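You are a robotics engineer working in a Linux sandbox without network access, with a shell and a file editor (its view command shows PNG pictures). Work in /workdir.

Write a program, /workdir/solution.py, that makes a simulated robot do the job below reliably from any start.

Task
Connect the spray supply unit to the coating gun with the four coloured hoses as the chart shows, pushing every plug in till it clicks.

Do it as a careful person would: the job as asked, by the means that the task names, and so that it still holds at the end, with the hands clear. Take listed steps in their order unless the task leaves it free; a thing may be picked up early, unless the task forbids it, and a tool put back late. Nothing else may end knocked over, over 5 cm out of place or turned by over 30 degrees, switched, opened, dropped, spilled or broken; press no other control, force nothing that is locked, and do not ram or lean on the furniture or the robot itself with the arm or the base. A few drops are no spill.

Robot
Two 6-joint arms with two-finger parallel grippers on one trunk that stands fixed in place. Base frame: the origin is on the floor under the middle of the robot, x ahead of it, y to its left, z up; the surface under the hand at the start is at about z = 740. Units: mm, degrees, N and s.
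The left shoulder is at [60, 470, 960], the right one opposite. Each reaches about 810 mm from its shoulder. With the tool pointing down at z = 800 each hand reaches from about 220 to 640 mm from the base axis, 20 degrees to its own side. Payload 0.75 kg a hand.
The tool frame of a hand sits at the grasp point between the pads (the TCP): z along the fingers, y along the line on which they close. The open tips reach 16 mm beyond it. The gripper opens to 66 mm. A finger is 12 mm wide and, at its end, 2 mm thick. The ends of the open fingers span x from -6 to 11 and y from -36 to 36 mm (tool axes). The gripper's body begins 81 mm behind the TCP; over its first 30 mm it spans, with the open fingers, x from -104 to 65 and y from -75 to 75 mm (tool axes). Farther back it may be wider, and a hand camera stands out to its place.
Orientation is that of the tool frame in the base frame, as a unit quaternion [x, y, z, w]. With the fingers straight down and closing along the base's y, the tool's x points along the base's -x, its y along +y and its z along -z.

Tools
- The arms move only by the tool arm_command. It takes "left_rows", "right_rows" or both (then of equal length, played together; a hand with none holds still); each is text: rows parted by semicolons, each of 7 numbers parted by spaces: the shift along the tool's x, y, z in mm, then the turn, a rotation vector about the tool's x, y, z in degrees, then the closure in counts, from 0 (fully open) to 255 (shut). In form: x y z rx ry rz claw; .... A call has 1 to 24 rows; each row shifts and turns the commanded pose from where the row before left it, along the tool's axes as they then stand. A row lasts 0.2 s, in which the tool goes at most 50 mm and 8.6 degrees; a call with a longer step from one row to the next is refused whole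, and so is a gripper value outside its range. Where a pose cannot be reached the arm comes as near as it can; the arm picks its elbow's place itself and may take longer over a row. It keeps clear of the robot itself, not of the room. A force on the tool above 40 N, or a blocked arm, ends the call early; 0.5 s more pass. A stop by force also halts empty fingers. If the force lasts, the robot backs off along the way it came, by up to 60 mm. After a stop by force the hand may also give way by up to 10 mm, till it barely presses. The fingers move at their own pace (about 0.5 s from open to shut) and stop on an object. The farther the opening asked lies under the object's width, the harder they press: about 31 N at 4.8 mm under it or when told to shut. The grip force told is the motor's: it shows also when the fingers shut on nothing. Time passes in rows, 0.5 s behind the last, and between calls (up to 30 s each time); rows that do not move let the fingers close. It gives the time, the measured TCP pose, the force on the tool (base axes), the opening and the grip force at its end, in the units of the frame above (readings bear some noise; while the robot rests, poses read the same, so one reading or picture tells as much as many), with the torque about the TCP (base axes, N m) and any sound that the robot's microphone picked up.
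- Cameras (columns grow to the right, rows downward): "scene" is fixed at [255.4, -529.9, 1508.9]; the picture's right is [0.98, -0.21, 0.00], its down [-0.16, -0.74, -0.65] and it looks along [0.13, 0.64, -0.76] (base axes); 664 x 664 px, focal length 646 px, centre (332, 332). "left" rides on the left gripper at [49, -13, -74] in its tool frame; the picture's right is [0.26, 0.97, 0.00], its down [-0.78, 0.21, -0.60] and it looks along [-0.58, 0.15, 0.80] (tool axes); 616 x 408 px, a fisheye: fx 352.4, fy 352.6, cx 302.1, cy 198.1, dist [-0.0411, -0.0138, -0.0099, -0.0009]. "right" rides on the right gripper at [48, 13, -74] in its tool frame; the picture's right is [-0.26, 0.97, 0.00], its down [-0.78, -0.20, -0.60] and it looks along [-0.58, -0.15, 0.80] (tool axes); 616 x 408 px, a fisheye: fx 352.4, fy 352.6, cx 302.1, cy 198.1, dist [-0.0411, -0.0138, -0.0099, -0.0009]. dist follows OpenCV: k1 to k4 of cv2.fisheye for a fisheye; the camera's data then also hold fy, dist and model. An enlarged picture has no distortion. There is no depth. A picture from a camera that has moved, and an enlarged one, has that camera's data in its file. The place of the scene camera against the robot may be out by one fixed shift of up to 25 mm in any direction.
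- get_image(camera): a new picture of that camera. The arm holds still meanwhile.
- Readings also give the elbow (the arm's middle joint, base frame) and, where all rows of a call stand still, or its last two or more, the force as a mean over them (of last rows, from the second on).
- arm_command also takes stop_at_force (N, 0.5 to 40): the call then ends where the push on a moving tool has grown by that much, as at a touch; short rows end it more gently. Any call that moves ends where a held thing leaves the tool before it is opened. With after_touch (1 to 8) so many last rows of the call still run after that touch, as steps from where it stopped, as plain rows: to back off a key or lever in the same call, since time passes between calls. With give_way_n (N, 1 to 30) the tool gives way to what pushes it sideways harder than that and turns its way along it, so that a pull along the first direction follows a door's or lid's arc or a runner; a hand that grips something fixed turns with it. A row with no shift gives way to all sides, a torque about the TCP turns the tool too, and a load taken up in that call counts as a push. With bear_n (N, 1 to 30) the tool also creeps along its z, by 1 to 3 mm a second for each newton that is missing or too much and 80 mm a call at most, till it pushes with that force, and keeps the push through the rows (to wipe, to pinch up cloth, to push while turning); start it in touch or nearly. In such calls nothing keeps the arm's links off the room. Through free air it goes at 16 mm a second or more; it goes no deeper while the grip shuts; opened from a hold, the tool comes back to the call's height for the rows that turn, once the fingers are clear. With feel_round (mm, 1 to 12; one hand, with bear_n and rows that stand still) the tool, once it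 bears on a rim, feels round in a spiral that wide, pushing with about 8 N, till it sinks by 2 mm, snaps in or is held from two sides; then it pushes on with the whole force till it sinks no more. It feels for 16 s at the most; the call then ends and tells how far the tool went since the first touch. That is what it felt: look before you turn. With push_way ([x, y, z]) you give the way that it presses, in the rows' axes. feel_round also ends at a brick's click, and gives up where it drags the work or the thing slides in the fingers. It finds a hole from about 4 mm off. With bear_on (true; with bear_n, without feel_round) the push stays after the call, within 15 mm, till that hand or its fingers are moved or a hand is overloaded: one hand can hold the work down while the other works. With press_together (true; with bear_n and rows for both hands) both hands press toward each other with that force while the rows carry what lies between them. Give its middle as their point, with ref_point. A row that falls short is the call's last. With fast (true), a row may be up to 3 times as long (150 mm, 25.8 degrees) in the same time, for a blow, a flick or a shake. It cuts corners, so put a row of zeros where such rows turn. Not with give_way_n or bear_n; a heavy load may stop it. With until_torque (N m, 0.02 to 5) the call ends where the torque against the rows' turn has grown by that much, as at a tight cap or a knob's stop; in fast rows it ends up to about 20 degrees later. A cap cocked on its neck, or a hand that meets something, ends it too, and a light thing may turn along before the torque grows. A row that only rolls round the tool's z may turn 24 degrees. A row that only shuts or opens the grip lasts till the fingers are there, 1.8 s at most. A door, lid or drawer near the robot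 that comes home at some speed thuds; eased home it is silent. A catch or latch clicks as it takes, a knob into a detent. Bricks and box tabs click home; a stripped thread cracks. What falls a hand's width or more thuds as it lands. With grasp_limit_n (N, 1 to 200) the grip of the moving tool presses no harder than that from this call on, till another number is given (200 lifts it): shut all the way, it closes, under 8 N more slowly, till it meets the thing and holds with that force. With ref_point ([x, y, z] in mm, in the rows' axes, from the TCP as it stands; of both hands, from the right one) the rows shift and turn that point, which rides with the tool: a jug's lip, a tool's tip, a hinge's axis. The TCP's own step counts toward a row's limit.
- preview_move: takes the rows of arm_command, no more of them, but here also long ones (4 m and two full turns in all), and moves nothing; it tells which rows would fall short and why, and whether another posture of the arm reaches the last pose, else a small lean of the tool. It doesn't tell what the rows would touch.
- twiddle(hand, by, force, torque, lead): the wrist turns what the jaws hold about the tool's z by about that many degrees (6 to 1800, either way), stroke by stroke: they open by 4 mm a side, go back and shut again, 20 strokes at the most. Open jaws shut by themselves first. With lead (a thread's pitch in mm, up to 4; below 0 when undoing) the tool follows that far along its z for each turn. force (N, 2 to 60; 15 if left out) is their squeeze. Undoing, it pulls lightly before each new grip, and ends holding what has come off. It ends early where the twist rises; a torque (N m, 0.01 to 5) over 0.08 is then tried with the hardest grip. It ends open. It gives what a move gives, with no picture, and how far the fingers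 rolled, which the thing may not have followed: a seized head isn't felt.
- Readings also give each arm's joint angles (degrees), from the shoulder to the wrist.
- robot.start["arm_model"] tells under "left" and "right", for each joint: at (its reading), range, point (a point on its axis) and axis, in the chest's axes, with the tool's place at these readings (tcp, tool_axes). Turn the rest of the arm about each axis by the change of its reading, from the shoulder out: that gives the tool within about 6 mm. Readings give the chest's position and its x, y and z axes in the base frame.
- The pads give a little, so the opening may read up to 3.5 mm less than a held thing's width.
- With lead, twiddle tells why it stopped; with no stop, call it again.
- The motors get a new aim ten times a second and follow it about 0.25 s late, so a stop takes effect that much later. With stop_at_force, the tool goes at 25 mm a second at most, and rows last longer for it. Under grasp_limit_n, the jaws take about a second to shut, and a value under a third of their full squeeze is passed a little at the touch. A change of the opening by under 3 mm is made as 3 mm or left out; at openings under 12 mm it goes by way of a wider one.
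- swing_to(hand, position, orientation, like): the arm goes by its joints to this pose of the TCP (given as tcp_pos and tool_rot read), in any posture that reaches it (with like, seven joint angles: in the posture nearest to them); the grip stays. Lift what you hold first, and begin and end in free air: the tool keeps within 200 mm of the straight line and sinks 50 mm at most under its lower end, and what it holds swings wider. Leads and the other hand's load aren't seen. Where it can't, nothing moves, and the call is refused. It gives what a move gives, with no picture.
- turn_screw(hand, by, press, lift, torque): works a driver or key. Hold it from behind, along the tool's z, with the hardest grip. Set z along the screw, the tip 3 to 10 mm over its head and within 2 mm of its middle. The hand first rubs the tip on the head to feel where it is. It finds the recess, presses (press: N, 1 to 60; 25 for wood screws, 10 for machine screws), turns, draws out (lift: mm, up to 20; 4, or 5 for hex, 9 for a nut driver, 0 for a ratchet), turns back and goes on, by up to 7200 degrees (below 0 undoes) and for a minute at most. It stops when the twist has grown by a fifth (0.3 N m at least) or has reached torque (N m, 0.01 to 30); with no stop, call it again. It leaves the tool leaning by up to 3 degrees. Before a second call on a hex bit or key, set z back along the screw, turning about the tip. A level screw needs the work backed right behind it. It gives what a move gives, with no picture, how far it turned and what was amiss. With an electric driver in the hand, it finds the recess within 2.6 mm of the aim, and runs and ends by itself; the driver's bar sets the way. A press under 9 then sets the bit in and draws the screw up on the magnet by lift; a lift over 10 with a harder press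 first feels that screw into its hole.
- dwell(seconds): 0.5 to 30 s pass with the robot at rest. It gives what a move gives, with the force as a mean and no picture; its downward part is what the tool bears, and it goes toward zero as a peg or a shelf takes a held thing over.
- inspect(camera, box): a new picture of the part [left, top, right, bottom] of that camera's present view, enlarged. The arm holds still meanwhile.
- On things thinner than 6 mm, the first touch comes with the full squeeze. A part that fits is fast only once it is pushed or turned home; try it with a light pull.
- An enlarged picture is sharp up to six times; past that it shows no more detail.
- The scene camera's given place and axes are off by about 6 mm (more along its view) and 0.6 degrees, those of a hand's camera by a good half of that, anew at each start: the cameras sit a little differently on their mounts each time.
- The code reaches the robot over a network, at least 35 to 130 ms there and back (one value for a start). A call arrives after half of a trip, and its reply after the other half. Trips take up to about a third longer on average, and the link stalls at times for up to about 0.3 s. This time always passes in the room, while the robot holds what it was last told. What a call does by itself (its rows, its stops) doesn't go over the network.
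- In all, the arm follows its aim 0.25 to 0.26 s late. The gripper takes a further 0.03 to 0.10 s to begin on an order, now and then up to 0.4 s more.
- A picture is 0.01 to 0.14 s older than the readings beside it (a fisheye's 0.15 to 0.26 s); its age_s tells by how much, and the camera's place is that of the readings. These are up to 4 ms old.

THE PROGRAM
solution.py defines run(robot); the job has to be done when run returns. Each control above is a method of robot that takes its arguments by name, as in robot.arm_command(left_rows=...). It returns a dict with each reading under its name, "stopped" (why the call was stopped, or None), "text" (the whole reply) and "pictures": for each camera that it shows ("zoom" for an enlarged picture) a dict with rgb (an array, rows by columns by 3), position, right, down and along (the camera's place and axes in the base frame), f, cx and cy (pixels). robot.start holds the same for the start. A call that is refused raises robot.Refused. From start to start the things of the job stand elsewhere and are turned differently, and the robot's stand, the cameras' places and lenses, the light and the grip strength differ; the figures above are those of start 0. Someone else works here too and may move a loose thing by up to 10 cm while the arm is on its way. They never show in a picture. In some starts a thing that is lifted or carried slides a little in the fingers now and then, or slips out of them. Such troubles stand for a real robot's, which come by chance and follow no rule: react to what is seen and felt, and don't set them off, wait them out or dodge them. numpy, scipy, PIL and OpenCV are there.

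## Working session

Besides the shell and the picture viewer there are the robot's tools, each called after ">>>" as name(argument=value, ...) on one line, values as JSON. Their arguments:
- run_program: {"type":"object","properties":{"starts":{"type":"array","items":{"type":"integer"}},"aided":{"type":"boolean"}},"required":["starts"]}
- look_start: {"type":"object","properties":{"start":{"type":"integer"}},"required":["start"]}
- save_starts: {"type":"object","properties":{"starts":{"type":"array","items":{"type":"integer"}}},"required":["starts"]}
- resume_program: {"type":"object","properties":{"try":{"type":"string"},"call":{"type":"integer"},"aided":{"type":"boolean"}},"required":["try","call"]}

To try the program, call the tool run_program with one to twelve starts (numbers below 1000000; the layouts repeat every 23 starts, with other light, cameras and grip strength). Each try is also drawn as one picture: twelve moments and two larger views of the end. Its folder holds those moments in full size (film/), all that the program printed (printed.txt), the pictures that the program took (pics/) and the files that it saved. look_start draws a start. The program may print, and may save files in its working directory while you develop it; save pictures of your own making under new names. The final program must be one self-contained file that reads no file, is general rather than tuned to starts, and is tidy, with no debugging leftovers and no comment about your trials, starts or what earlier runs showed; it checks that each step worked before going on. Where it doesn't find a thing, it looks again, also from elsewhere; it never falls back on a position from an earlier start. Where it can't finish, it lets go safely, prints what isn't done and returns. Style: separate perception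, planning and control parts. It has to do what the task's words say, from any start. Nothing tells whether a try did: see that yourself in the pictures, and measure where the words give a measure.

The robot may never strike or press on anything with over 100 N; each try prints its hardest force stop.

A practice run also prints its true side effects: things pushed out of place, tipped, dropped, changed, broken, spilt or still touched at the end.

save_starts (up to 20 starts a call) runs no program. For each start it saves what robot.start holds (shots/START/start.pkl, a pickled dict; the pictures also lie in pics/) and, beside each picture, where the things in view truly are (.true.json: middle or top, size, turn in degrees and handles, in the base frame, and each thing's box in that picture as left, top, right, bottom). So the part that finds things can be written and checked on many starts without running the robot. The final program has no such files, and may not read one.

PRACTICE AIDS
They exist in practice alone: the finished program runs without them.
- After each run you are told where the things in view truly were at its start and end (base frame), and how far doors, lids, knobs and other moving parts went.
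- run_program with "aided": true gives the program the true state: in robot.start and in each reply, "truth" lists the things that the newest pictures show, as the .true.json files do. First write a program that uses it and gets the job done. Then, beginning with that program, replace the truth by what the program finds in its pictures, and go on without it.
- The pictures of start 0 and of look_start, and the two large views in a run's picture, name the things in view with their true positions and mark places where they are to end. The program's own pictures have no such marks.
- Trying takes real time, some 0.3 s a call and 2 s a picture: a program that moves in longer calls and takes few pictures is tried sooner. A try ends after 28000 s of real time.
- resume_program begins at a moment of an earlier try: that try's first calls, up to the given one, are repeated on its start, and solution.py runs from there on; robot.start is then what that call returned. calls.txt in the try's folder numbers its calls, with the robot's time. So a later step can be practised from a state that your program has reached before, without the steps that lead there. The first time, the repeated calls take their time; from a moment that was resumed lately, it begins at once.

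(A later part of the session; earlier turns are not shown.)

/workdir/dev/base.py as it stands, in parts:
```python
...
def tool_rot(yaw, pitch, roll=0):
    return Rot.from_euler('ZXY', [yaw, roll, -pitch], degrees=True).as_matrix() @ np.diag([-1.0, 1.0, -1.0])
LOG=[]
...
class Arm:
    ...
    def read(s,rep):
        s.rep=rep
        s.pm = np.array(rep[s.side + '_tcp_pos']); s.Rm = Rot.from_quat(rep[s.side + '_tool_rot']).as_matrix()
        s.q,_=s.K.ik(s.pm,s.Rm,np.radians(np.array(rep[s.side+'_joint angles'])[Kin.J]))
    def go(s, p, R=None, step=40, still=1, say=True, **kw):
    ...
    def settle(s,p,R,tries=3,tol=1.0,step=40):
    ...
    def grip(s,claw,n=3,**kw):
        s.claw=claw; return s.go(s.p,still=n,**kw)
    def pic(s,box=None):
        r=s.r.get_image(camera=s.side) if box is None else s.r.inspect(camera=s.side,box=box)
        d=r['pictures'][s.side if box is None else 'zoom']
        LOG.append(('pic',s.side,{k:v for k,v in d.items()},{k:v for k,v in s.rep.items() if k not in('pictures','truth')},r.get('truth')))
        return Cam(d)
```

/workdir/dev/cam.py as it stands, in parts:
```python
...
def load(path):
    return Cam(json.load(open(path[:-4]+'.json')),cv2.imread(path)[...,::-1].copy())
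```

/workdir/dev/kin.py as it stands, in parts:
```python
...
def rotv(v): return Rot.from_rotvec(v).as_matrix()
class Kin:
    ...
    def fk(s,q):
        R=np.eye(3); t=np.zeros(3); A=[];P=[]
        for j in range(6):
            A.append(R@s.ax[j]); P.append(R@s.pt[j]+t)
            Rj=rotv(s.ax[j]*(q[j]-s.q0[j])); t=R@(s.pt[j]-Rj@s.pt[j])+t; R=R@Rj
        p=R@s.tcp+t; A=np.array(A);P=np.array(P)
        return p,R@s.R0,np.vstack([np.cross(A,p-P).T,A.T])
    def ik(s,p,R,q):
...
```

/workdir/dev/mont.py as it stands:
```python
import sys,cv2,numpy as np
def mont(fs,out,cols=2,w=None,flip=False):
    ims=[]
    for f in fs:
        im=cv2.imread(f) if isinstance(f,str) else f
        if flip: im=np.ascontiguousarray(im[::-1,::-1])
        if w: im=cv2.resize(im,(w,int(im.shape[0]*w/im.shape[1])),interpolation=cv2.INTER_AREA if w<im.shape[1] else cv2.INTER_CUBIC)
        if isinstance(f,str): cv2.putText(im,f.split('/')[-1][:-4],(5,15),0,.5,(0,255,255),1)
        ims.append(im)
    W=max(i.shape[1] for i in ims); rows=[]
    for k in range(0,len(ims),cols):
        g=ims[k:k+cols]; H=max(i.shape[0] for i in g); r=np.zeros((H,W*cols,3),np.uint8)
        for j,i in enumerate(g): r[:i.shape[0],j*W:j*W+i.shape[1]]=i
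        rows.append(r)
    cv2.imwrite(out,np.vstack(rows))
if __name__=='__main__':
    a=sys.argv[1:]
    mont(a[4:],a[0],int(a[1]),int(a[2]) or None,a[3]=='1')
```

View /workdir/tmp/m.png

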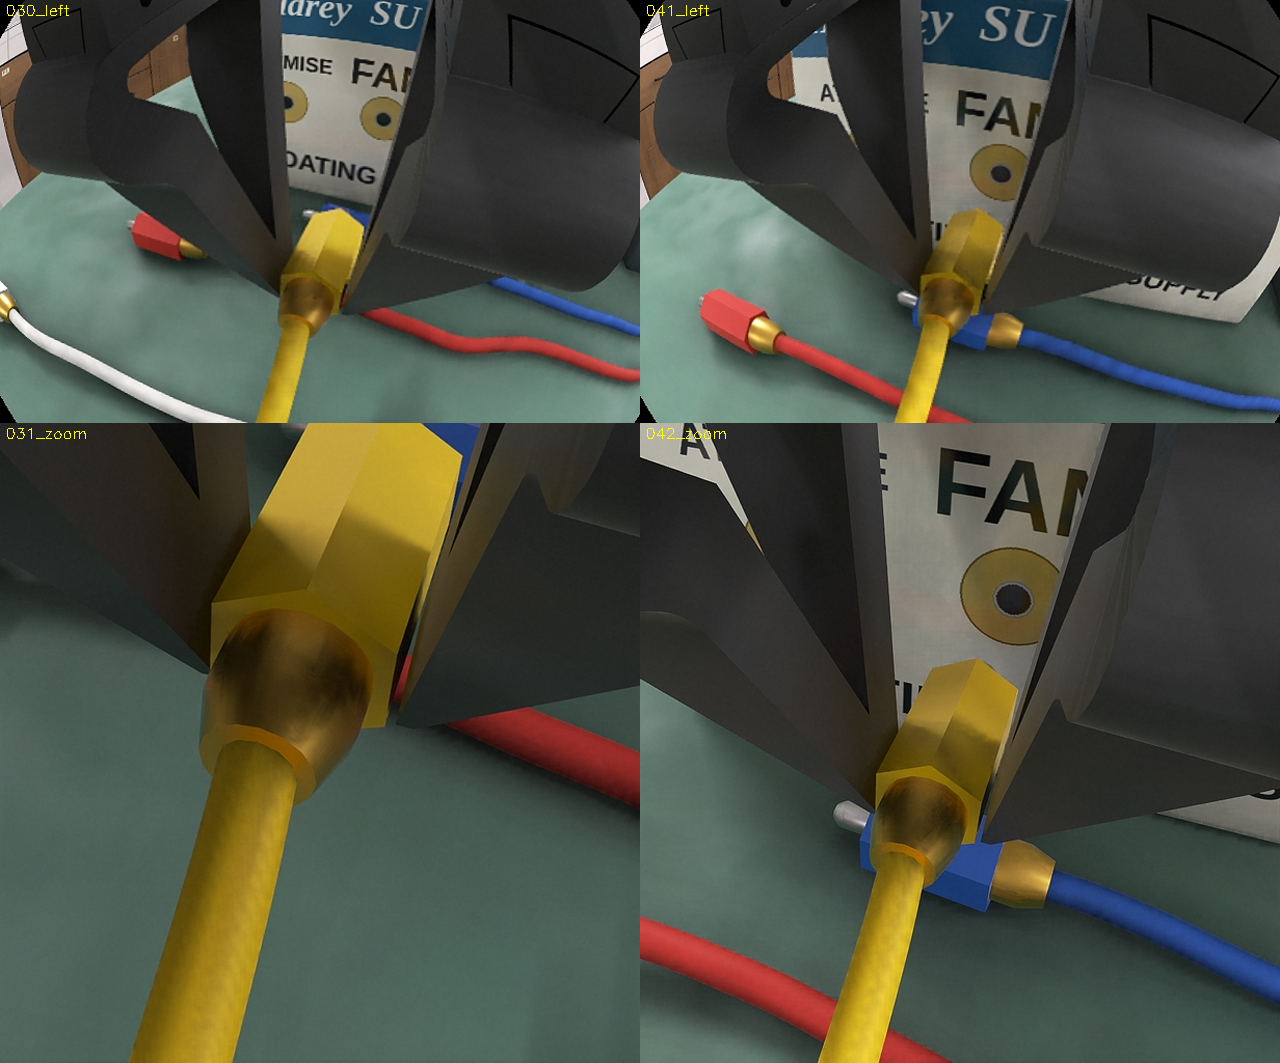

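```bash
cd /workdir; cat > dev/exp3.py <<'EOF'
def plug(rep,name='yellow hose plug'):
    t=rep['truth']
    if isinstance(t,dict): t=t.get('things',t)
    c=[o for o in t if o['name']==name]
    o=min(c,key=lambda o:abs(o['centre'][1]-270)); return o
def run(robot):
  try:
    st=pickle.load(open('/workdir/shots/0/start.pkl','rb'))
    for k in st:
        if k not in robot.start: robot.start[k]=st[k]
    rep=robot.dwell(seconds=.5); robot.start.update({k:v for k,v in rep.items()})
    L=Arm(robot,'left')
    L.p,L.R,_=L.K.fk(L.q+np.radians([0,-1,0,0,0,0])); L.qc=L.q+np.radians([0,-1,0,0,0,0])
    def look():
        r=robot.get_image(camera='left'); o=plug(r); print('   plug',o['centre'],o['yaw'],o['tilt']); return o
    o=look()
    for k in range(3):
        dR=rotv(np.radians([0,0,-(o['yaw']+90)]))
        L.settle(L.pm+np.array([480,268,788.])-o['centre'],dR@L.Rm,2); o=look()
    p=L.p.copy()
    for k in range(12):
        p=p+[2.5,0,0]; r=L.go(p,still=2); print(r['left_mean force'], [l for l in r['text'].split('\n') if not l.startswith(('left','right','chest','t:'))]); o=look()
    L.pic([150,20,450,320]); robot.inspect(camera='right',box=[200,100,400,300])
  finally:
    pickle.dump(LOG,open('log.pkl','wb'))
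EOF
cat dev/kin.py dev/cam.py dev/base.py dev/exp3.py > solution.py
```

```text
(no output)
```

>>> resume_program(try="007_start0", call=38, aided=true)

```text
start 0: the program crashed; ended at 54 s after 30 calls; force stops 5, the hardest at 52 N; side effects: none; picture: runs/008_start0/film.png
truly, at the start (base frame, mm): blue spray hose middle [459.0, 17.0, 744.0]; blue hose plug middle [479.0, 273.0, 747.0], turned -5.0 degrees; blue hose plug middle [439.0, -240.0, 747.0], turned 176.0 degrees; yellow spray hose middle [299.0, 88.0, 744.0]; yellow hose plug middle [302.0, 345.0, 747.0], turned -1.0 degrees; yellow hose plug middle [296.0, -169.0, 747.0], turned 179.0 degrees; red spray hose middle [431.0, 92.0, 744.0]; red hose plug middle [444.0, 348.0, 747.0], turned 2.0 degrees; red hose plug middle [408.0, -164.0, 747.0], turned 177.0 degrees; white spray hose middle [401.0, 160.0, 746.0]; white hose plug middle [369.0, 415.0, 748.0], turned -178.0 degrees; white hose plug middle [468.0, -86.0, 748.0], turned 19.0 degrees
truly, at the end (base frame, mm): blue spray hose middle [459.0, 17.0, 744.0]; blue hose plug middle [478.0, 273.0, 749.0], turned -5.0 degrees; blue hose plug middle [439.0, -239.0, 749.0], turned 176.0 degrees; yellow spray hose middle [325.0, 111.0, 745.0]; yellow hose plug middle [470.0, 305.0, 749.0], turned -54.0 degrees; yellow hose plug middle [285.0, -133.0, 749.0], turned -174.0 degrees; red spray hose middle [431.0, 92.0, 744.0]; red hose plug middle [444.0, 348.0, 749.0], turned 1.0 degrees; red hose plug middle [408.0, -164.0, 747.0], turned 177.0 degrees; white spray hose middle [402.0, 160.0, 746.0]; white hose plug middle [369.0, 414.0, 750.0], turned -178.0 degrees; white hose plug middle [468.0, -86.0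, 749.0], turned 19.0 degrees; hose chart middle [753.0, 54.0, 885.0], turned -88.0 degrees
] pm [462.6 230.5 837.4] lag [  1.79   4.06 -17.1    2.71   8.61 -36.29] F [-18.6, 4.8, 3.0] open 65.0 0.1 44.8 
[-17.37, 3.64, 3.14] ['stops so far: 4, the hardest at 52 N']
   plug [470.0, 305.0, 749.0] -54.0 87
l cmd [507.02 177.63 888.68] pm [462.7 230.7 837.4] lag [  1.68   4.47 -17.81   2.67   8.92 -36.16] F [-20.2, 4.1, 4.3] open 64.7 0.0 46.0 
[-20.46, 3.97, 3.65] ['stops so far: 4, the hardest at 52 N']
   plug [470.0, 305.0, 749.0] -54.0 87
l cmd [509.52 177.63 888.68] pm [462.7 230.8 837.5] lag [  1.65   4.72 -18.22   2.41   8.72 -36.01] F [-27.7, 6.1, 4.6] open 64.4 0.0 47.3 
[-26.92, 6.1, 4.35] ['stops so far: 4, the hardest at 52 N']
   plug [470.0, 305.0, 749.0] -54.0 87
l cmd [512.02 177.63 888.68] pm [462.7 231.  837.6] lag [  1.59   5.1  -18.85   2.26   8.85 -35.83] F [-27.5, 5.7, 4.9] open 64.1 0.0 48.8 
[-28.39, 5.1, 5.3] ['stops so far: 4, the hardest at 52 N']
   plug [470.0, 305.0, 749.0] -54.0 87
l cmd [514.52 177.63 888.68] pm [462.8 231.3 837.7] lag [  1.59   5.42 -19.39   1.98   8.81 -35.63] F [-31.4, 5.9, 5.9] open 63.8 0.0 50.0 
[-31.56, 5.49, 6.37] ['stops so far: 4, the hardest at 52 N']
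   plug [470.0, 305.0, 749.0] -54.0 87
l cmd [517.02 177.63 888.68] pm [463.  231.8 837.9] lag [  1.59   5.74 -19.9    1.84   8.75 -35.27] F [-32.6, 3.6, 6.0] open 63.6 0.2 51.3 
[-32.7, 4.55, 6.29] ['stops so far: 4, the hardest at 52 N']
   plug [470.0, 305.0, 749.0] -54.0 87
l cmd [519.52 177.63 888.68] pm [463.3 232.  837.9] lag [  1.54   6.08 -20.5    1.69   8.89 -35.18] F [-37.3, 5.3, 9.2] open 63.0 0.1 52.6 
[-37.55, 5.7, 8.93] ['stops so far: 4, the hardest at 52 N']
   plug [470.0, 305.0, 749.0] -54.0 87
l cmd [522.02 177.63 888.68] pm [462.4 230.8 838.5] lag [  1.3    6.46 -21.02   1.51   8.75 -35.82] F [7.0, -4.5, 5.6] open 65.0 0.1 53.6 stopped in row 2 (left hand): the force on the tool passed its limit at 40 N (the readings are from after the stop); the commanded pose is now the measured one
Traceback (most recent call last):
  File "solution.py", line 123, in run
    p=p+[2.5,0,0]; r=L.go(p,still=2); print(r['left_mean force'], [l for l in r['text'].split('\n') if not l.startswith(('left','right','chest','t:'))]); o=look()
                                            ~^^^^^^^^^^^^^^^^^^^
KeyError: 'left_mean force'
```

```bash
cd /workdir; sed -i "s/    L=Arm(robot,'left')/    L=Arm(robot,'left'); L.claw=255/; s/print(r\['left_mean force'\]/print(r.get('left_mean force')/; s/o=look()\$/o=look()/" dev/exp3.py; python3 - <<'EOF'
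s=open('/workdir/dev/exp3.py').read()
s=s.replace("'chest','t:'))]); o=look()","'chest','t:'))]); o=look()\n        if r['stopped']: break")
open('/workdir/dev/exp3.py','w').write(s)
EOF
cat dev/kin.py dev/cam.py dev/base.py dev/exp3.py > solution.py
```

```text
(no output)
```

>>> resume_program(try="007_start0", call=38, aided=true)

```text
start 0: the program ran to its end; ended at 52 s after 33 calls; force stops 1, the hardest at 40 N; side effects: sg yellow hose a is still touched; picture: runs/009_start0/film.png
truly, at the start (base frame, mm): blue spray hose middle [459.0, 17.0, 744.0]; blue hose plug middle [479.0, 273.0, 747.0], turned -5.0 degrees; blue hose plug middle [439.0, -240.0, 747.0], turned 176.0 degrees; yellow spray hose middle [299.0, 88.0, 744.0]; yellow hose plug middle [302.0, 345.0, 747.0], turned -1.0 degrees; yellow hose plug middle [296.0, -169.0, 747.0], turned 179.0 degrees; red spray hose middle [431.0, 92.0, 744.0]; red hose plug middle [444.0, 348.0, 747.0], turned 2.0 degrees; red hose plug middle [408.0, -164.0, 747.0], turned 177.0 degrees; white spray hose middle [401.0, 160.0, 746.0]; white hose plug middle [369.0, 415.0, 748.0], turned -178.0 degrees; white hose plug middle [468.0, -86.0, 748.0], turned 19.0 degrees
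truly, at the end (base frame, mm): blue spray hose middle [459.0, 17.0, 744.0]; blue hose plug middle [479.0, 273.0, 747.0], turned -5.0 degrees; blue hose plug middle [439.0, -240.0, 747.0], turned 176.0 degrees; yellow spray hose middle [335.0, 114.0, 756.0]; yellow hose plug middle [493.0, 268.0, 791.0], turned -89.0 degrees; yellow hose plug middle [282.0, -127.0, 749.0], turned -178.0 degrees; red spray hose middle [431.0, 92.0, 744.0]; red hose plug middle [444.0, 348.0, 747.0], turned 2.0 degrees; red hose plug middle [408.0, -164.0, 747.0], turned 177.0 degrees; white spray hose middle [401.0, 160.0, 746.0]; white hose plug middle [369.0, 415.0, 748.0], turned -178.0 degrees; white hose plug middle [468.0, -86.0, 748.0], turned 19.0 degrees; hose chart middle [753.0, 54.0, 885.0], turned -88.0 degrees
0, 269.0, 785.0] -91.0 88
l cmd [477.34 259.84 812.09] pm [473.5 262.  800.5] lag [-0.16 -1.39 -0.1   0.6  -0.09 -0.09] F [-2.9, 1.4, -3.6] open 16.0 30.5 41.7 
[-4.46, 2.38, -3.85] ['stops so far: 1, the hardest at 52 N']
   plug [481.0, 268.0, 788.0] -91.0 88
l cmd [479.84 259.84 812.09] pm [476.9 260.3 803.2] lag [-0.3  -1.09 -0.08  0.72  0.06 -0.3 ] F [-10.3, 3.5, -2.6] open 16.0 31.6 43.0 
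[-9.19, 4.34, -3.44] ['stops so far: 1, the hardest at 52 N']
   plug [485.0, 266.0, 791.0] -91.0 89
l cmd [482.34 259.84 812.09] pm [477.  260.5 803.7] lag [-0.4  -0.79 -0.44  0.55 -0.08 -0.38] F [-15.1, 6.7, 0.3] open 16.0 30.7 44.2 
[-15.29, 7.09, -0.95] ['stops so far: 1, the hardest at 52 N']
   plug [485.0, 266.0, 791.0] -91.0 89
l cmd [484.84 259.84 812.09] pm [477.7 260.9 803.5] lag [-0.41 -0.66 -0.63  0.23 -0.3  -0.25] F [-22.2, 10.7, 0.9] open 16.0 31.3 45.5 
[-22.95, 10.74, 1.68] ['stops so far: 1, the hardest at 52 N']
   plug [485.0, 266.0, 791.0] -90.0 88
l cmd [487.34 259.84 812.09] pm [479.6 262.1 803.3] lag [-0.31 -0.63 -0.68  0.12 -0.53 -0.16] F [-22.1, 11.6, 1.4] open 16.0 31.0 46.8 
[-22.45, 10.92, 1.28] ['stops so far: 1, the hardest at 52 N']
   plug [487.0, 268.0, 791.0] -90.0 88
l cmd [489.84 259.84 812.09] pm [480.7 262.1 803.3] lag [-0.43 -0.51 -0.87  0.23 -0.65 -0.35] F [-25.8, 12.0, 1.7] open 16.0 31.3 48.0 
[-26.15, 11.33, 1.83] ['stops so far: 1, the hardest at 52 N']
   plug [488.0, 268.0, 791.0] -90.0 88
l cmd [492.34 259.84 812.09] pm [481.2 262.2 803.3] lag [-0.53 -0.29 -1.25  0.21 -0.61 -0.46] F [-29.2, 12.0, 2.5] open 16.0 30.9 49.3 
[-28.18, 11.43, 2.56] ['stops so far: 1, the hardest at 52 N']
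   plug [488.0, 268.0, 791.0] -90.0 87
l cmd [494.84 259.84 812.09] pm [482.7 262.  803.4] lag [-0.61 -0.3  -1.11  0.02 -1.12 -0.56] F [-33.4, 14.3, 6.8] open 16.0 31.0 50.6 
[-34.28, 13.64, 6.61] ['stops so far: 1, the hardest at 52 N']
   plug [490.0, 268.0, 791.0] -89.0 87
l cmd [497.34 259.84 812.09] pm [485.8 262.  802.9] lag [-0.56 -0.42 -1.01  0.03 -1.07 -0.41] F [9.0, -5.2, -1.3] open 16.0 30.3 51.7 stopped in row 3 (left hand): the force on the tool passed its limit at 40 N (the readings are from after the stop); the commanded pose is now the measured one
[-36.48, 14.68, 7.64] ['heard: snap', 'stops so far: 2, the hardest at 52 N', 'stopped in row 3 (left hand): the force on the tool passed its limit at 40 N (the readings are from after the stop); the commanded pose is now the measured one']
   plug [493.0, 268.0, 791.0] -89.0 88
```

```bash
cd /workdir; cat runs/009_start0/printed.txt | cut -c1-260 | head -40
```

```text
   plug [473.0, 270.0, 782.0] -90.0 89
  settle l [472.1 262.  800.2] err [-0.9 -0.3 -3.4] [ 0.53  0.43 -0.27] lag [-0.38  0.07 -0.1   0.36 -0.18 -0.13] [-13.5, 5.8, 3.0] 
  settle l [472.1 262.  800.2] err [-1.8  0.1 -5.1] [ 0.3   0.44 -0.3 ] lag [-0.3  -2.31  0.57  0.31 -0.07  0.08] [14.0, -9.7, -6.7] 
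   plug [478.0, 268.0, 783.0] -91.0 88
  settle l [472.3 262.1 800.1] err [-1.1  0.1 -2.7] [ 0.04  0.23 -0.41] lag [-0.06 -1.95 -0.43  0.08  0.32  0.68] [-3.7, 1.4, -9.5] 
  settle l [472.3 262.1 800.1] err [ 0.3  1.2 -2. ] [ 0.16 -0.13  0.19] lag [-0.01 -1.93 -0.47  0.43  0.46 -0.22] [-1.0, 0.6, -8.8] 
   plug [481.0, 269.0, 786.0] -89.0 89
  settle l [471.6 262.3 800.1] err [-0.7  1.  -3.1] [ 0.22  0.36 -0.35] lag [ 0.31 -2.07  0.59  0.01  0.13  0.56] [14.2, -7.4, -8.3] 
  settle l [471.6 262.3 800.1] err [-1.8  1.1 -2.9] [ 0.36  0.69 -0.33] lag [ 0.26 -2.03  0.35 -0.29 -0.21  0.9 ] [-0.8, 1.5, -7.8] 
   plug [477.0, 269.0, 785.0] -91.0 88
l cmd [474.84 259.84 812.09] pm [470.3 263.4 797.7] lag [ 0.1  -1.69 -0.17 -0.04  0.03  0.62] F [-5.0, 1.8, -6.5] open 16.0 31.1 40.4 
[-4.7, 2.83, -6.95] ['stops so far: 1, the hardest at 52 N']
   plug [478.0, 269.0, 785.0] -91.0 88
l cmd [477.34 259.84 812.09] pm [473.5 262.  800.5] lag [-0.16 -1.39 -0.1   0.6  -0.09 -0.09] F [-2.9, 1.4, -3.6] open 16.0 30.5 41.7 
[-4.46, 2.38, -3.85] ['stops so far: 1, the hardest at 52 N']
   plug [481.0, 268.0, 788.0] -91.0 88
l cmd [479.84 259.84 812.09] pm [476.9 260.3 803.2] lag [-0.3  -1.09 -0.08  0.72  0.06 -0.3 ] F [-10.3, 3.5, -2.6] open 16.0 31.6 43.0 
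[-9.19, 4.34, -3.44] ['stops so far: 1, the hardest at 52 N']
   plug [485.0, 266.0, 791.0] -91.0 89
l cmd [482.34 259.84 812.09] pm [477.  260.5 803.7] lag [-0.4  -0.79 -0.44  0.55 -0.08 -0.38] F [-15.1, 6.7, 0.3] open 16.0 30.7 44.2 
[-15.29, 7.09, -0.95] ['stops so far: 1, the hardest at 52 N']
   plug [485.0, 266.0, 791.0] -91.0 89
l cmd [484.84 259.84 812.09] pm [477.7 260.9 803.5] lag [-0.41 -0.66 -0.63  0.23 -0.3  -0.25] F [-22.2, 10.7, 0.9] open 16.0 31.3 45.5 
[-22.95, 10.74, 1.68] ['stops so far: 1, the hardest at 52 N']
   plug [485.0, 266.0, 791.0] -90.0 88
l cmd [487.34 259.84 812.09] pm [479.6 262.1 803.3] lag [-0.31 -0.63 -0.68  0.12 -0.53 -0.16] F [-22.1, 11.6, 1.4] open 16.0 31.0 46.8 
[-22.45, 10.92, 1.28] ['stops so far: 1, the hardest at 52 N']
   plug [487.0, 268.0, 791.0] -90.0 88
l cmd [489.84 259.84 812.09] pm [480.7 262.1 803.3] lag [-0.43 -0.51 -0.87  0.23 -0.65 -0.35] F [-25.8, 12.0, 1.7] open 16.0 31.3 48.0 
[-26.15, 11.33, 1.83] ['stops so far: 1, the hardest at 52 N']
   plug [488.0, 268.0, 791.0] -90.0 88
l cmd [492.34 259.84 812.09] pm [481.2 262.2 803.3] lag [-0.53 -0.29 -1.25  0.21 -0.61 -0.46] F [-29.2, 12.0, 2.5] open 16.0 30.9 49.3 
[-28.18, 11.43, 2.56] ['stops so far: 1, the hardest at 52 N']
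   plug [488.0, 268.0, 791.0] -90.0 87
l cmd [494.84 259.84 812.09] pm [482.7 262.  803.4] lag [-0.61 -0.3  -1.11  0.02 -1.12 -0.56] F [-33.4, 14.3, 6.8] open 16.0 31.0 50.6 
[-34.28, 13.64, 6.61] ['stops so far: 1, the hardest at 52 N']
   plug [490.0, 268.0, 791.0] -89.0 87
l cmd [497.34 259.84 812.09] pm [485.8 262.  802.9] lag [-0.56 -0.42 -1.01  0.03 -1.07 -0.41] F [9.0, -5.2, -1.3] open 16.0 30.3 51.7 stopped in row 3 (left hand): the force on the tool passed its limit at 40 N (the readings are from after the stop); the comma
[-36.48, 14.68, 7.64] ['heard: snap', 'stops so far: 2, the hardest at 52 N', 'stopped in row 3 (left hand): the force on the tool passed its limit at 40 N (the readings are from after the stop); the commanded pose is now the measured one']
   plug [493.0, 268.0, 791.0] -89.0 88
```

```bash
cd /workdir; ls runs/009_start0/pics | tail -8; P=runs/009_start0/pics; python3 dev/mont.py tmp/m.png 2 640 1 $(ls $P/*zoom.png | tail -2) $(ls $P/*left.png | tail -1)  $(ls $P/*left.png | tail -8 | head -1)
```

```text
077_left.json
077_left.png
079_left.json
079_left.png
080_zoom.json
080_zoom.png
081_zoom.json
081_zoom.png
```

View /workdir/tmp/m.png

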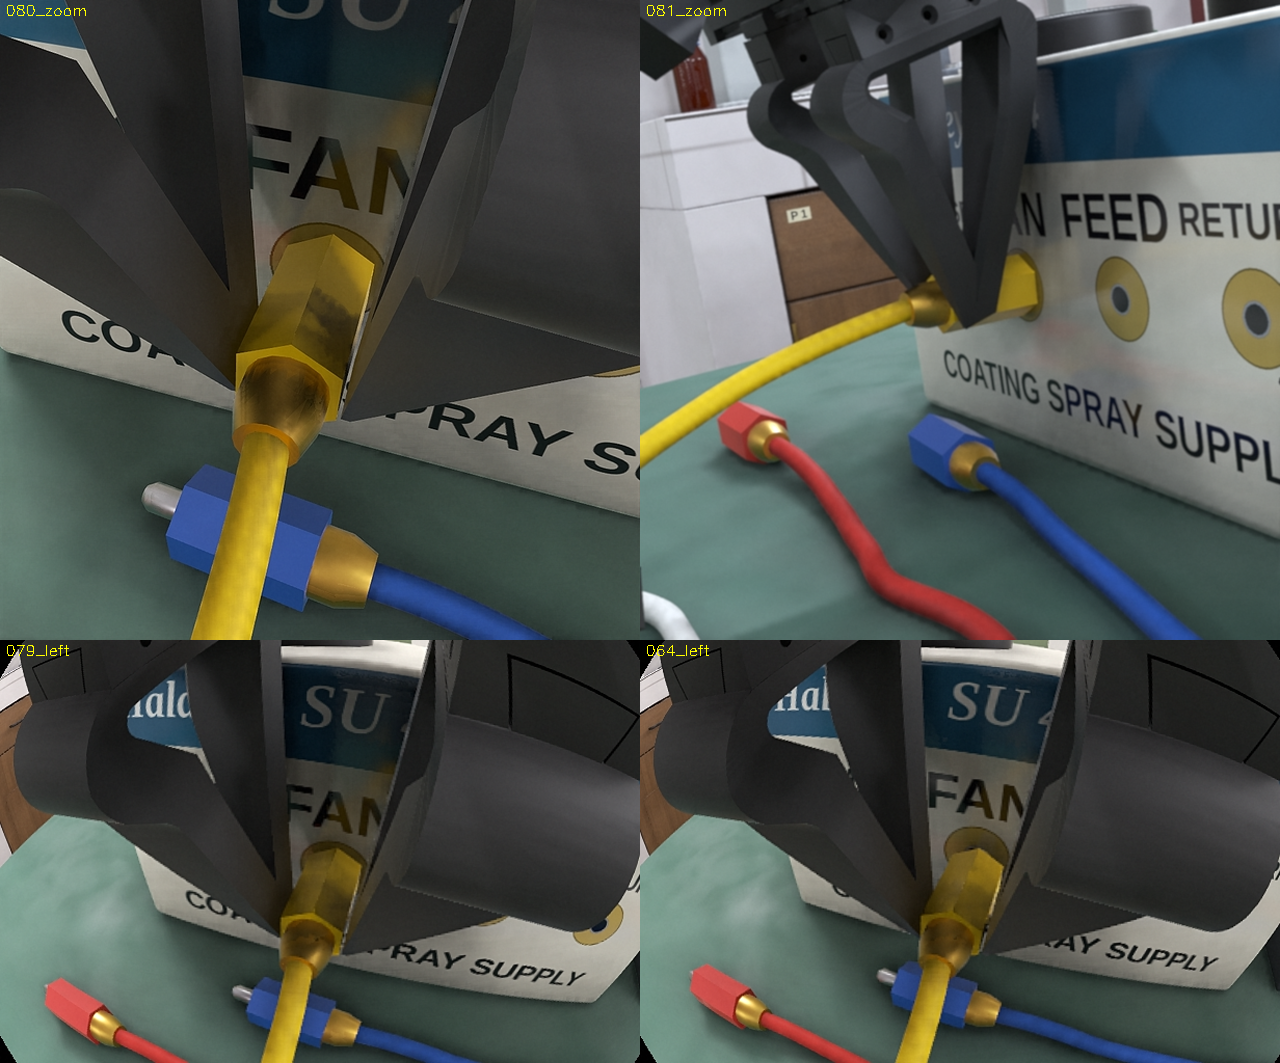

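```bash
cd /workdir; cat runs/009_start0/calls.txt | tail -36 | tr '\n' ';'; cat > dev/expc.py <<'EOF'
def plug(rep,name='yellow hose plug'):
    t=rep['truth']
    if isinstance(t,dict): t=t.get('things',t)
    c=[o for o in t if o['name']==name]
    o=min(c,key=lambda o:abs(o['centre'][1]-270)); return o
def notes(r): return [l for l in r['text'].split('\n') if not l.startswith(('left','right','chest','t:','stops so'))]
def begin(robot):
    st=pickle.load(open('/workdir/shots/0/start.pkl','rb'))
    for k in st:
        if k not in robot.start: robot.start[k]=st[k]
    rep=robot.dwell(seconds=.5); robot.start.update({k:v for k,v in rep.items()})
    L=Arm(robot,'left'); L.claw=255
    def look():
        r=robot.get_image(camera='left'); o=plug(r); print('   plug',o['centre'],o['yaw'],o['tilt']); return o
    return L,look
EOF
cat > dev/exp4.py <<'EOF'
def run(robot):
  try:
    L,look=begin(robot); look()
    p=L.p.copy()
    for k in range(4):
        p=p+[-2.5,0,0]; r=L.go(p,still=2); print(notes(r)); o=look()
        if r['stopped']: break
    L.go(p+[10,0,0]); L.grip(150); look()
    L.go(L.p+[-10,0,40]); look(); L.grip(0)
    L.settle((430,263,810),tool_rot(-6,15),1); L.pic(); L.pic([150,100,450,400]); look()
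    robot.get_image(camera='right');robot.inspect(camera='right',box=[150,100,450,400])
  finally:
    pickle.dump(LOG,open('log.pkl','wb'))
EOF
cat dev/kin.py dev/cam.py dev/base.py dev/expc.py dev/exp4.py > solution.py
```

```text
36 31.6 s get_image;37 31.7 s inspect;38 31.8 s inspect;39 32.9 s dwell;40 33.0 s get_image;41 34.0 s arm_command;42 35.0 s arm_command;43 35.1 s get_image;44 36.1 s arm_command;45 37.1 s arm_command;46 37.1 s get_image;47 38.1 s arm_command;48 39.1 s arm_command;49 39.2 s get_image;50 40.4 s arm_command;51 40.5 s get_image;52 41.7 s arm_command;53 41.8 s get_image;54 43.0 s arm_command;55 43.0 s get_image;56 44.2 s arm_command;57 44.3 s get_image;58 45.5 s arm_command;59 45.6 s get_image;60 46.8 s arm_command;61 46.9 s get_image;62 48.0 s arm_command;63 48.1 s get_image;64 49.3 s arm_command;65 49.4 s get_image;66 50.6 s arm_command;67 50.7 s get_image;68 51.7 s arm_command;69 51.8 s get_image;70 51.9 s inspect;71 52.0 s inspect;
```

>>> resume_program(try="009_start0", call=69, aided=true)

```text
start 0: the program ran to its end; ended at 65 s after 22 calls; force stops 1, the hardest at 40 N; side effects: none; picture: runs/010_start0/film.png
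truly, at the start (base frame, mm): blue spray hose middle [459.0, 17.0, 744.0]; blue hose plug middle [479.0, 273.0, 747.0], turned -5.0 degrees; blue hose plug middle [439.0, -240.0, 747.0], turned 176.0 degrees; yellow spray hose middle [299.0, 88.0, 744.0]; yellow hose plug middle [302.0, 345.0, 747.0], turned -1.0 degrees; yellow hose plug middle [296.0, -169.0, 747.0], turned 179.0 degrees; red spray hose middle [431.0, 92.0, 744.0]; red hose plug middle [444.0, 348.0, 747.0], turned 2.0 degrees; red hose plug middle [408.0, -164.0, 747.0], turned 177.0 degrees; white spray hose middle [401.0, 160.0, 746.0]; white hose plug middle [369.0, 415.0, 748.0], turned -178.0 degrees; white hose plug middle [468.0, -86.0, 748.0], turned 19.0 degrees
truly, at the end (base frame, mm): blue spray hose middle [459.0, 17.0, 744.0]; blue hose plug middle [479.0, 273.0, 747.0], turned -4.0 degrees; blue hose plug middle [439.0, -239.0, 749.0], turned 176.0 degrees; yellow spray hose middle [327.0, 113.0, 745.0]; yellow hose plug middle [474.0, 306.0, 749.0], turned -54.0 degrees; yellow hose plug middle [283.0, -130.0, 749.0], turned -175.0 degrees; red spray hose middle [431.0, 92.0, 744.0]; red hose plug middle [444.0, 348.0, 749.0], turned 1.0 degrees; red hose plug middle [408.0, -164.0, 747.0], turned 177.0 degrees; white spray hose middle [401.0, 160.0, 746.0]; white hose plug middle [369.0, 415.0, 750.0], turned -178.0 degrees; white hose plug middle [467.0, -86.0, 749.0], turned 19.0 degrees; hose chart middle [753.0, 54.0, 885.0], turned -88.0 degrees
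   plug [493.0, 268.0, 791.0] -89.0 88
l cmd [483.3 261.9 802.7] pm [485.8 261.8 802.5] lag [ 0.15 -0.25  0.36  0.01  0.16  0.02] F [16.7, -9.8, -0.4] open 16.0 31.5 54.2 
[]
   plug [493.0, 268.0, 790.0] -89.0 88
l cmd [480.8 261.9 802.7] pm [485.5 261.9 802.5] lag [ 0.32 -0.41  0.61 -0.01  0.37  0.31] F [23.6, -10.1, -5.2] open 16.0 31.0 55.5 
[]
   plug [493.0, 268.0, 790.0] -89.0 89
l cmd [478.3 261.9 802.7] pm [484.  262.  802.8] lag [ 0.38 -0.45  0.73  0.07  0.39  0.32] F [25.4, -10.3, -3.9] open 16.0 31.0 56.8 
[]
   plug [491.0, 268.0, 790.0] -89.0 89
l cmd [475.8 261.9 802.7] pm [474.6 262.4 799.6] lag [-0.   -0.35 -0.06 -0.06  0.03 -0.12] F [10.7, -5.9, -4.1] open 16.0 30.6 58.0 
['heard: pop']
   plug [482.0, 268.0, 788.0] -89.0 90
l cmd [485.8 261.9 802.7] pm [478.3 262.  802.4] lag [-0.39  0.6  -1.01 -0.4  -0.42 -0.33] F [-18.9, 10.3, 1.3] open 16.0 31.0 59.1 
l cmd [485.8 261.9 802.7] pm [481.7 261.1 804.1] lag [-0.28  0.56 -0.64 -0.24 -0.12 -0.34] F [-9.5, 4.2, 2.3] open 26.9 0.1 60.5 
   plug [474.0, 306.0, 749.0] -54.0 87
l cmd [475.8 261.9 842.7] pm [473.6 262.5 833. ] lag [-0.09 -1.2  -0.02  0.09  0.13 -0.51] F [14.9, -8.3, -8.4] open 26.9 0.1 61.8 
   plug [474.0, 306.0, 749.0] -54.0 87
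l cmd [475.8 261.9 842.7] pm [472.4 262.2 833.3] lag [-0.26 -1.07 -0.19  0.28  0.06 -0.8 ] F [8.5, -4.2, -7.5] open 65.8 0.0 63.5 
  settle l [430. 263. 810.] err [-3.2  1.3  2.7] [ 0.08 -0.08  0.11] lag [ 0.04 -0.88 -0.1   0.44 -0.36 -0.33] [13.6, -7.2, -7.3] 
   plug [474.0, 306.0, 749.0] -54.0 87
```

```bash
cd /workdir; cat > dev/stiff.py <<'EOF'
import sys; sys.path.insert(0,'dev')
from face import *
for run,s in [('005_start0',0),('006_start0',0),('006_start23',23),('009_start0',0)]:
  st=pickle.load(open(f'shots/{s}/start.pkl','rb'))
  try: LOG=pickle.load(open(f'runs/{run}/log.pkl','rb'))
  except Exception as e: print(run,e); continue
  for side in ['left','right']:
    K=Kin(st,side); A=[];T=[];Q=[]
    for e in LOG:
        if e[0]!=side: continue
        _,p,R,rep=e
        if rep['stopped']: break
        pm=np.array(rep[side+'_tcp_pos']); Rm=Rot.from_quat(rep[side+'_tool_rot']).as_matrix()
        q,_=K.ik(pm,Rm,np.radians(np.array(rep[side+'_joint angles'])[Kin.J])); qc,er=K.ik(p,R,q)
        J=K.fk(q)[2]; F=rep.get(side+'_mean force',rep[side+'_force'])
        tau=J.T@np.r_[np.array(F)/1000,rep[side+'_moment']]
        if np.abs(qc-q).max()<.06: A.append(np.degrees(qc-q)); T.append(tau); Q.append(np.degrees(q))
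    A=np.array(A);T=np.array(T)
    if len(A)<6: continue
    print(run,side,len(A))
    for j in range(6):
        c=np.polyfit(A[:,j],T[:,j],1); r=T[:,j]-np.polyval(c,A[:,j]); print('   j',j,'K Nm/deg %.3f  Nm/rad %.1f off %.2f  resid %.2f (deg %.2f)'%(c[0],c[0]*57.3,c[1],r.std(),r.std()/abs(c[0])),'tau range',T[:,j].min().round(2),T[:,j].max().round(2),'lag range',A[:,j].min().round(2),A[:,j].max().round(2))
EOF
python3 dev/stiff.py
```

```text
005_start0 left 61
   j 0 K Nm/deg -1.694  Nm/rad -97.1 off -0.05  resid 0.57 (deg 0.33) tau range -1.51 1.44 lag range -0.39 0.44
   j 1 K Nm/deg -0.864  Nm/rad -49.5 off 0.11  resid 1.31 (deg 1.52) tau range -3.52 3.32 lag range -1.63 0.99
   j 2 K Nm/deg -5.921  Nm/rad -339.3 off -0.27  resid 1.73 (deg 0.29) tau range -5.12 5.32 lag range -1.33 0.69
   j 3 K Nm/deg 0.523  Nm/rad 29.9 off 0.22  resid 0.19 (deg 0.37) tau range -0.37 0.46 lag range -0.88 0.15
   j 4 K Nm/deg 4.198  Nm/rad 240.5 off 0.03  resid 1.37 (deg 0.33) tau range -2.63 2.72 lag range -0.58 0.45
   j 5 K Nm/deg 0.074  Nm/rad 4.3 off 0.00  resid 0.05 (deg 0.69) tau range -0.08 0.11 lag range -0.5 1.04
005_start0 right 61
   j 0 K Nm/deg -2.587  Nm/rad -148.2 off 0.15  resid 0.35 (deg 0.13) tau range -1.18 1.14 lag range -0.21 0.32
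   j 1 K Nm/deg -0.583  Nm/rad -33.4 off 0.14  resid 1.74 (deg 2.98) tau range -3.84 4.07 lag range -2.16 0.86
   j 2 K Nm/deg -6.384  Nm/rad -365.8 off 2.18  resid 2.71 (deg 0.43) tau range -5.51 6.12 lag range -0.58 1.15
   j 3 K Nm/deg 0.038  Nm/rad 2.1 off 0.03  resid 0.05 (deg 1.31) tau range -0.13 0.11 lag range -1.07 -0.4
   j 4 K Nm/deg 4.896  Nm/rad 280.5 off 2.67  resid 1.82 (deg 0.37) tau range -3.32 3.35 lag range -0.98 0.05
   j 5 K Nm/deg 0.134  Nm/rad 7.7 off -0.07  resid 0.04 (deg 0.28) tau range -0.09 0.08 lag range -0.05 0.91
006_start0 left 26
   j 0 K Nm/deg -1.872  Nm/rad -107.3 off -0.17  resid 0.57 (deg 0.30) tau range -1.9 0.92 lag range -0.48 0.51
   j 1 K Nm/deg -0.981  Nm/rad -56.2 off 0.32  resid 1.37 (deg 1.40) tau range -2.86 3.39 lag range -1.75 1.4
   j 2 K Nm/deg -5.264  Nm/rad -301.6 off -0.70  resid 2.18 (deg 0.41) tau range -4.65 5.24 lag range -0.96 0.76
   j 3 K Nm/deg -0.092  Nm/rad -5.2 off 0.10  resid 0.25 (deg 2.74) tau range -0.29 0.77 lag range -1.03 0.58
   j 4 K Nm/deg 1.828  Nm/rad 104.8 off -0.23  resid 1.68 (deg 0.92) tau range -2.96 2.94 lag range -0.72 0.71
   j 5 K Nm/deg 0.023  Nm/rad 1.3 off 0.02  resid 0.06 (deg 2.71) tau range -0.07 0.13 lag range -0.7 1.09
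006_start0 right 18
   j 0 K Nm/deg -4.158  Nm/rad -238.2 off 0.08  resid 0.37 (deg 0.09) tau range -1.35 1.0 lag range -0.23 0.3
   j 1 K Nm/deg -0.702  Nm/rad -40.3 off 0.27  resid 1.62 (deg 2.31) tau range -3.51 2.64 lag range -1.74 1.24
   j 2 K Nm/deg -7.069  Nm/rad -405.1 off 0.01  resid 2.56 (deg 0.36) tau range -4.9 7.22 lag range -0.92 0.54
   j 3 K Nm/deg 0.034  Nm/rad 1.9 off 0.09  resid 0.19 (deg 5.51) tau range -0.17 0.72 lag range -0.74 0.25
   j 4 K Nm/deg -1.957  Nm/rad -112.1 off 0.56  resid 2.36 (deg 1.20) tau range -3.49 4.81 lag range -0.43 0.23
   j 5 K Nm/deg 0.015  Nm/rad 0.8 off 0.00  resid 0.04 (deg 2.66) tau range -0.06 0.08 lag range -0.08 0.68
006_start23 left 24
   j 0 K Nm/deg -0.890  Nm/rad -51.0 off -0.16  resid 0.68 (deg 0.76) tau range -2.09 1.11 lag range -0.58 0.24
   j 1 K Nm/deg -1.156  Nm/rad -66.3 off -0.01  resid 1.23 (deg 1.06) tau range -2.69 3.73 lag range -1.77 1.08
   j 2 K Nm/deg -5.323  Nm/rad -305.0 off 0.69  resid 1.77 (deg 0.33) tau range -4.38 5.04 lag range -0.86 0.78
   j 3 K Nm/deg 0.127  Nm/rad 7.3 off 0.05  resid 0.21 (deg 1.65) tau range -0.3 0.72 lag range -0.92 0.62
   j 4 K Nm/deg 0.358  Nm/rad 20.5 off 0.16  resid 1.66 (deg 4.64) tau range -2.85 2.78 lag range -0.81 0.34
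   j 5 K Nm/deg 0.059  Nm/rad 3.4 off -0.01  resid 0.06 (deg 1.08) tau range -0.13 0.1 lag range -0.47 1.01
006_start23 right 17
   j 0 K Nm/deg 1.181  Nm/rad 67.7 off 0.08  resid 0.65 (deg 0.55) tau range -0.96 1.51 lag range -0.25 0.25
   j 1 K Nm/deg -0.639  Nm/rad -36.6 off 0.21  resid 1.68 (deg 2.64) tau range -3.79 2.55 lag range -1.76 1.09
   j 2 K Nm/deg -7.366  Nm/rad -422.1 off 0.29  resid 2.39 (deg 0.32) tau range -5.66 7.13 lag range -0.96 0.53
   j 3 K Nm/deg -0.095  Nm/rad -5.5 off 0.00  resid 0.21 (deg 2.18) tau range -0.3 0.63 lag range -0.76 0.03
   j 4 K Nm/deg 3.309  Nm/rad 189.6 off -0.21  resid 2.64 (deg 0.80) tau range -4.31 5.06 lag range -0.62 0.35
   j 5 K Nm/deg -0.005  Nm/rad -0.3 off 0.01  resid 0.06 (deg 10.67) tau range -0.09 0.1 lag range -0.29 0.55
009_start0 left 15
   j 0 K Nm/deg -1.339  Nm/rad -76.7 off 0.08  resid 0.31 (deg 0.23) tau range -0.38 1.39 lag range -0.61 0.31
   j 1 K Nm/deg -0.142  Nm/rad -8.1 off 2.60  resid 1.13 (deg 8.01) tau range 0.67 4.66 lag range -2.31 0.07
   j 2 K Nm/deg -8.426  Nm/rad -482.8 off 2.23  resid 1.81 (deg 0.21) tau range -4.63 12.14 lag range -1.25 0.59
   j 3 K Nm/deg 0.167  Nm/rad 9.6 off 0.40  resid 0.38 (deg 2.29) tau range -0.33 1.15 lag range -0.29 0.72
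   j 4 K Nm/deg -5.171  Nm/rad -296.3 off 1.03  resid 1.69 (deg 0.33) tau range -2.92 6.26 lag range -1.12 0.46
   j 5 K Nm/deg -0.031  Nm/rad -1.8 off -0.01  resid 0.06 (deg 1.79) tau range -0.09 0.09 lag range -0.56 0.9
```

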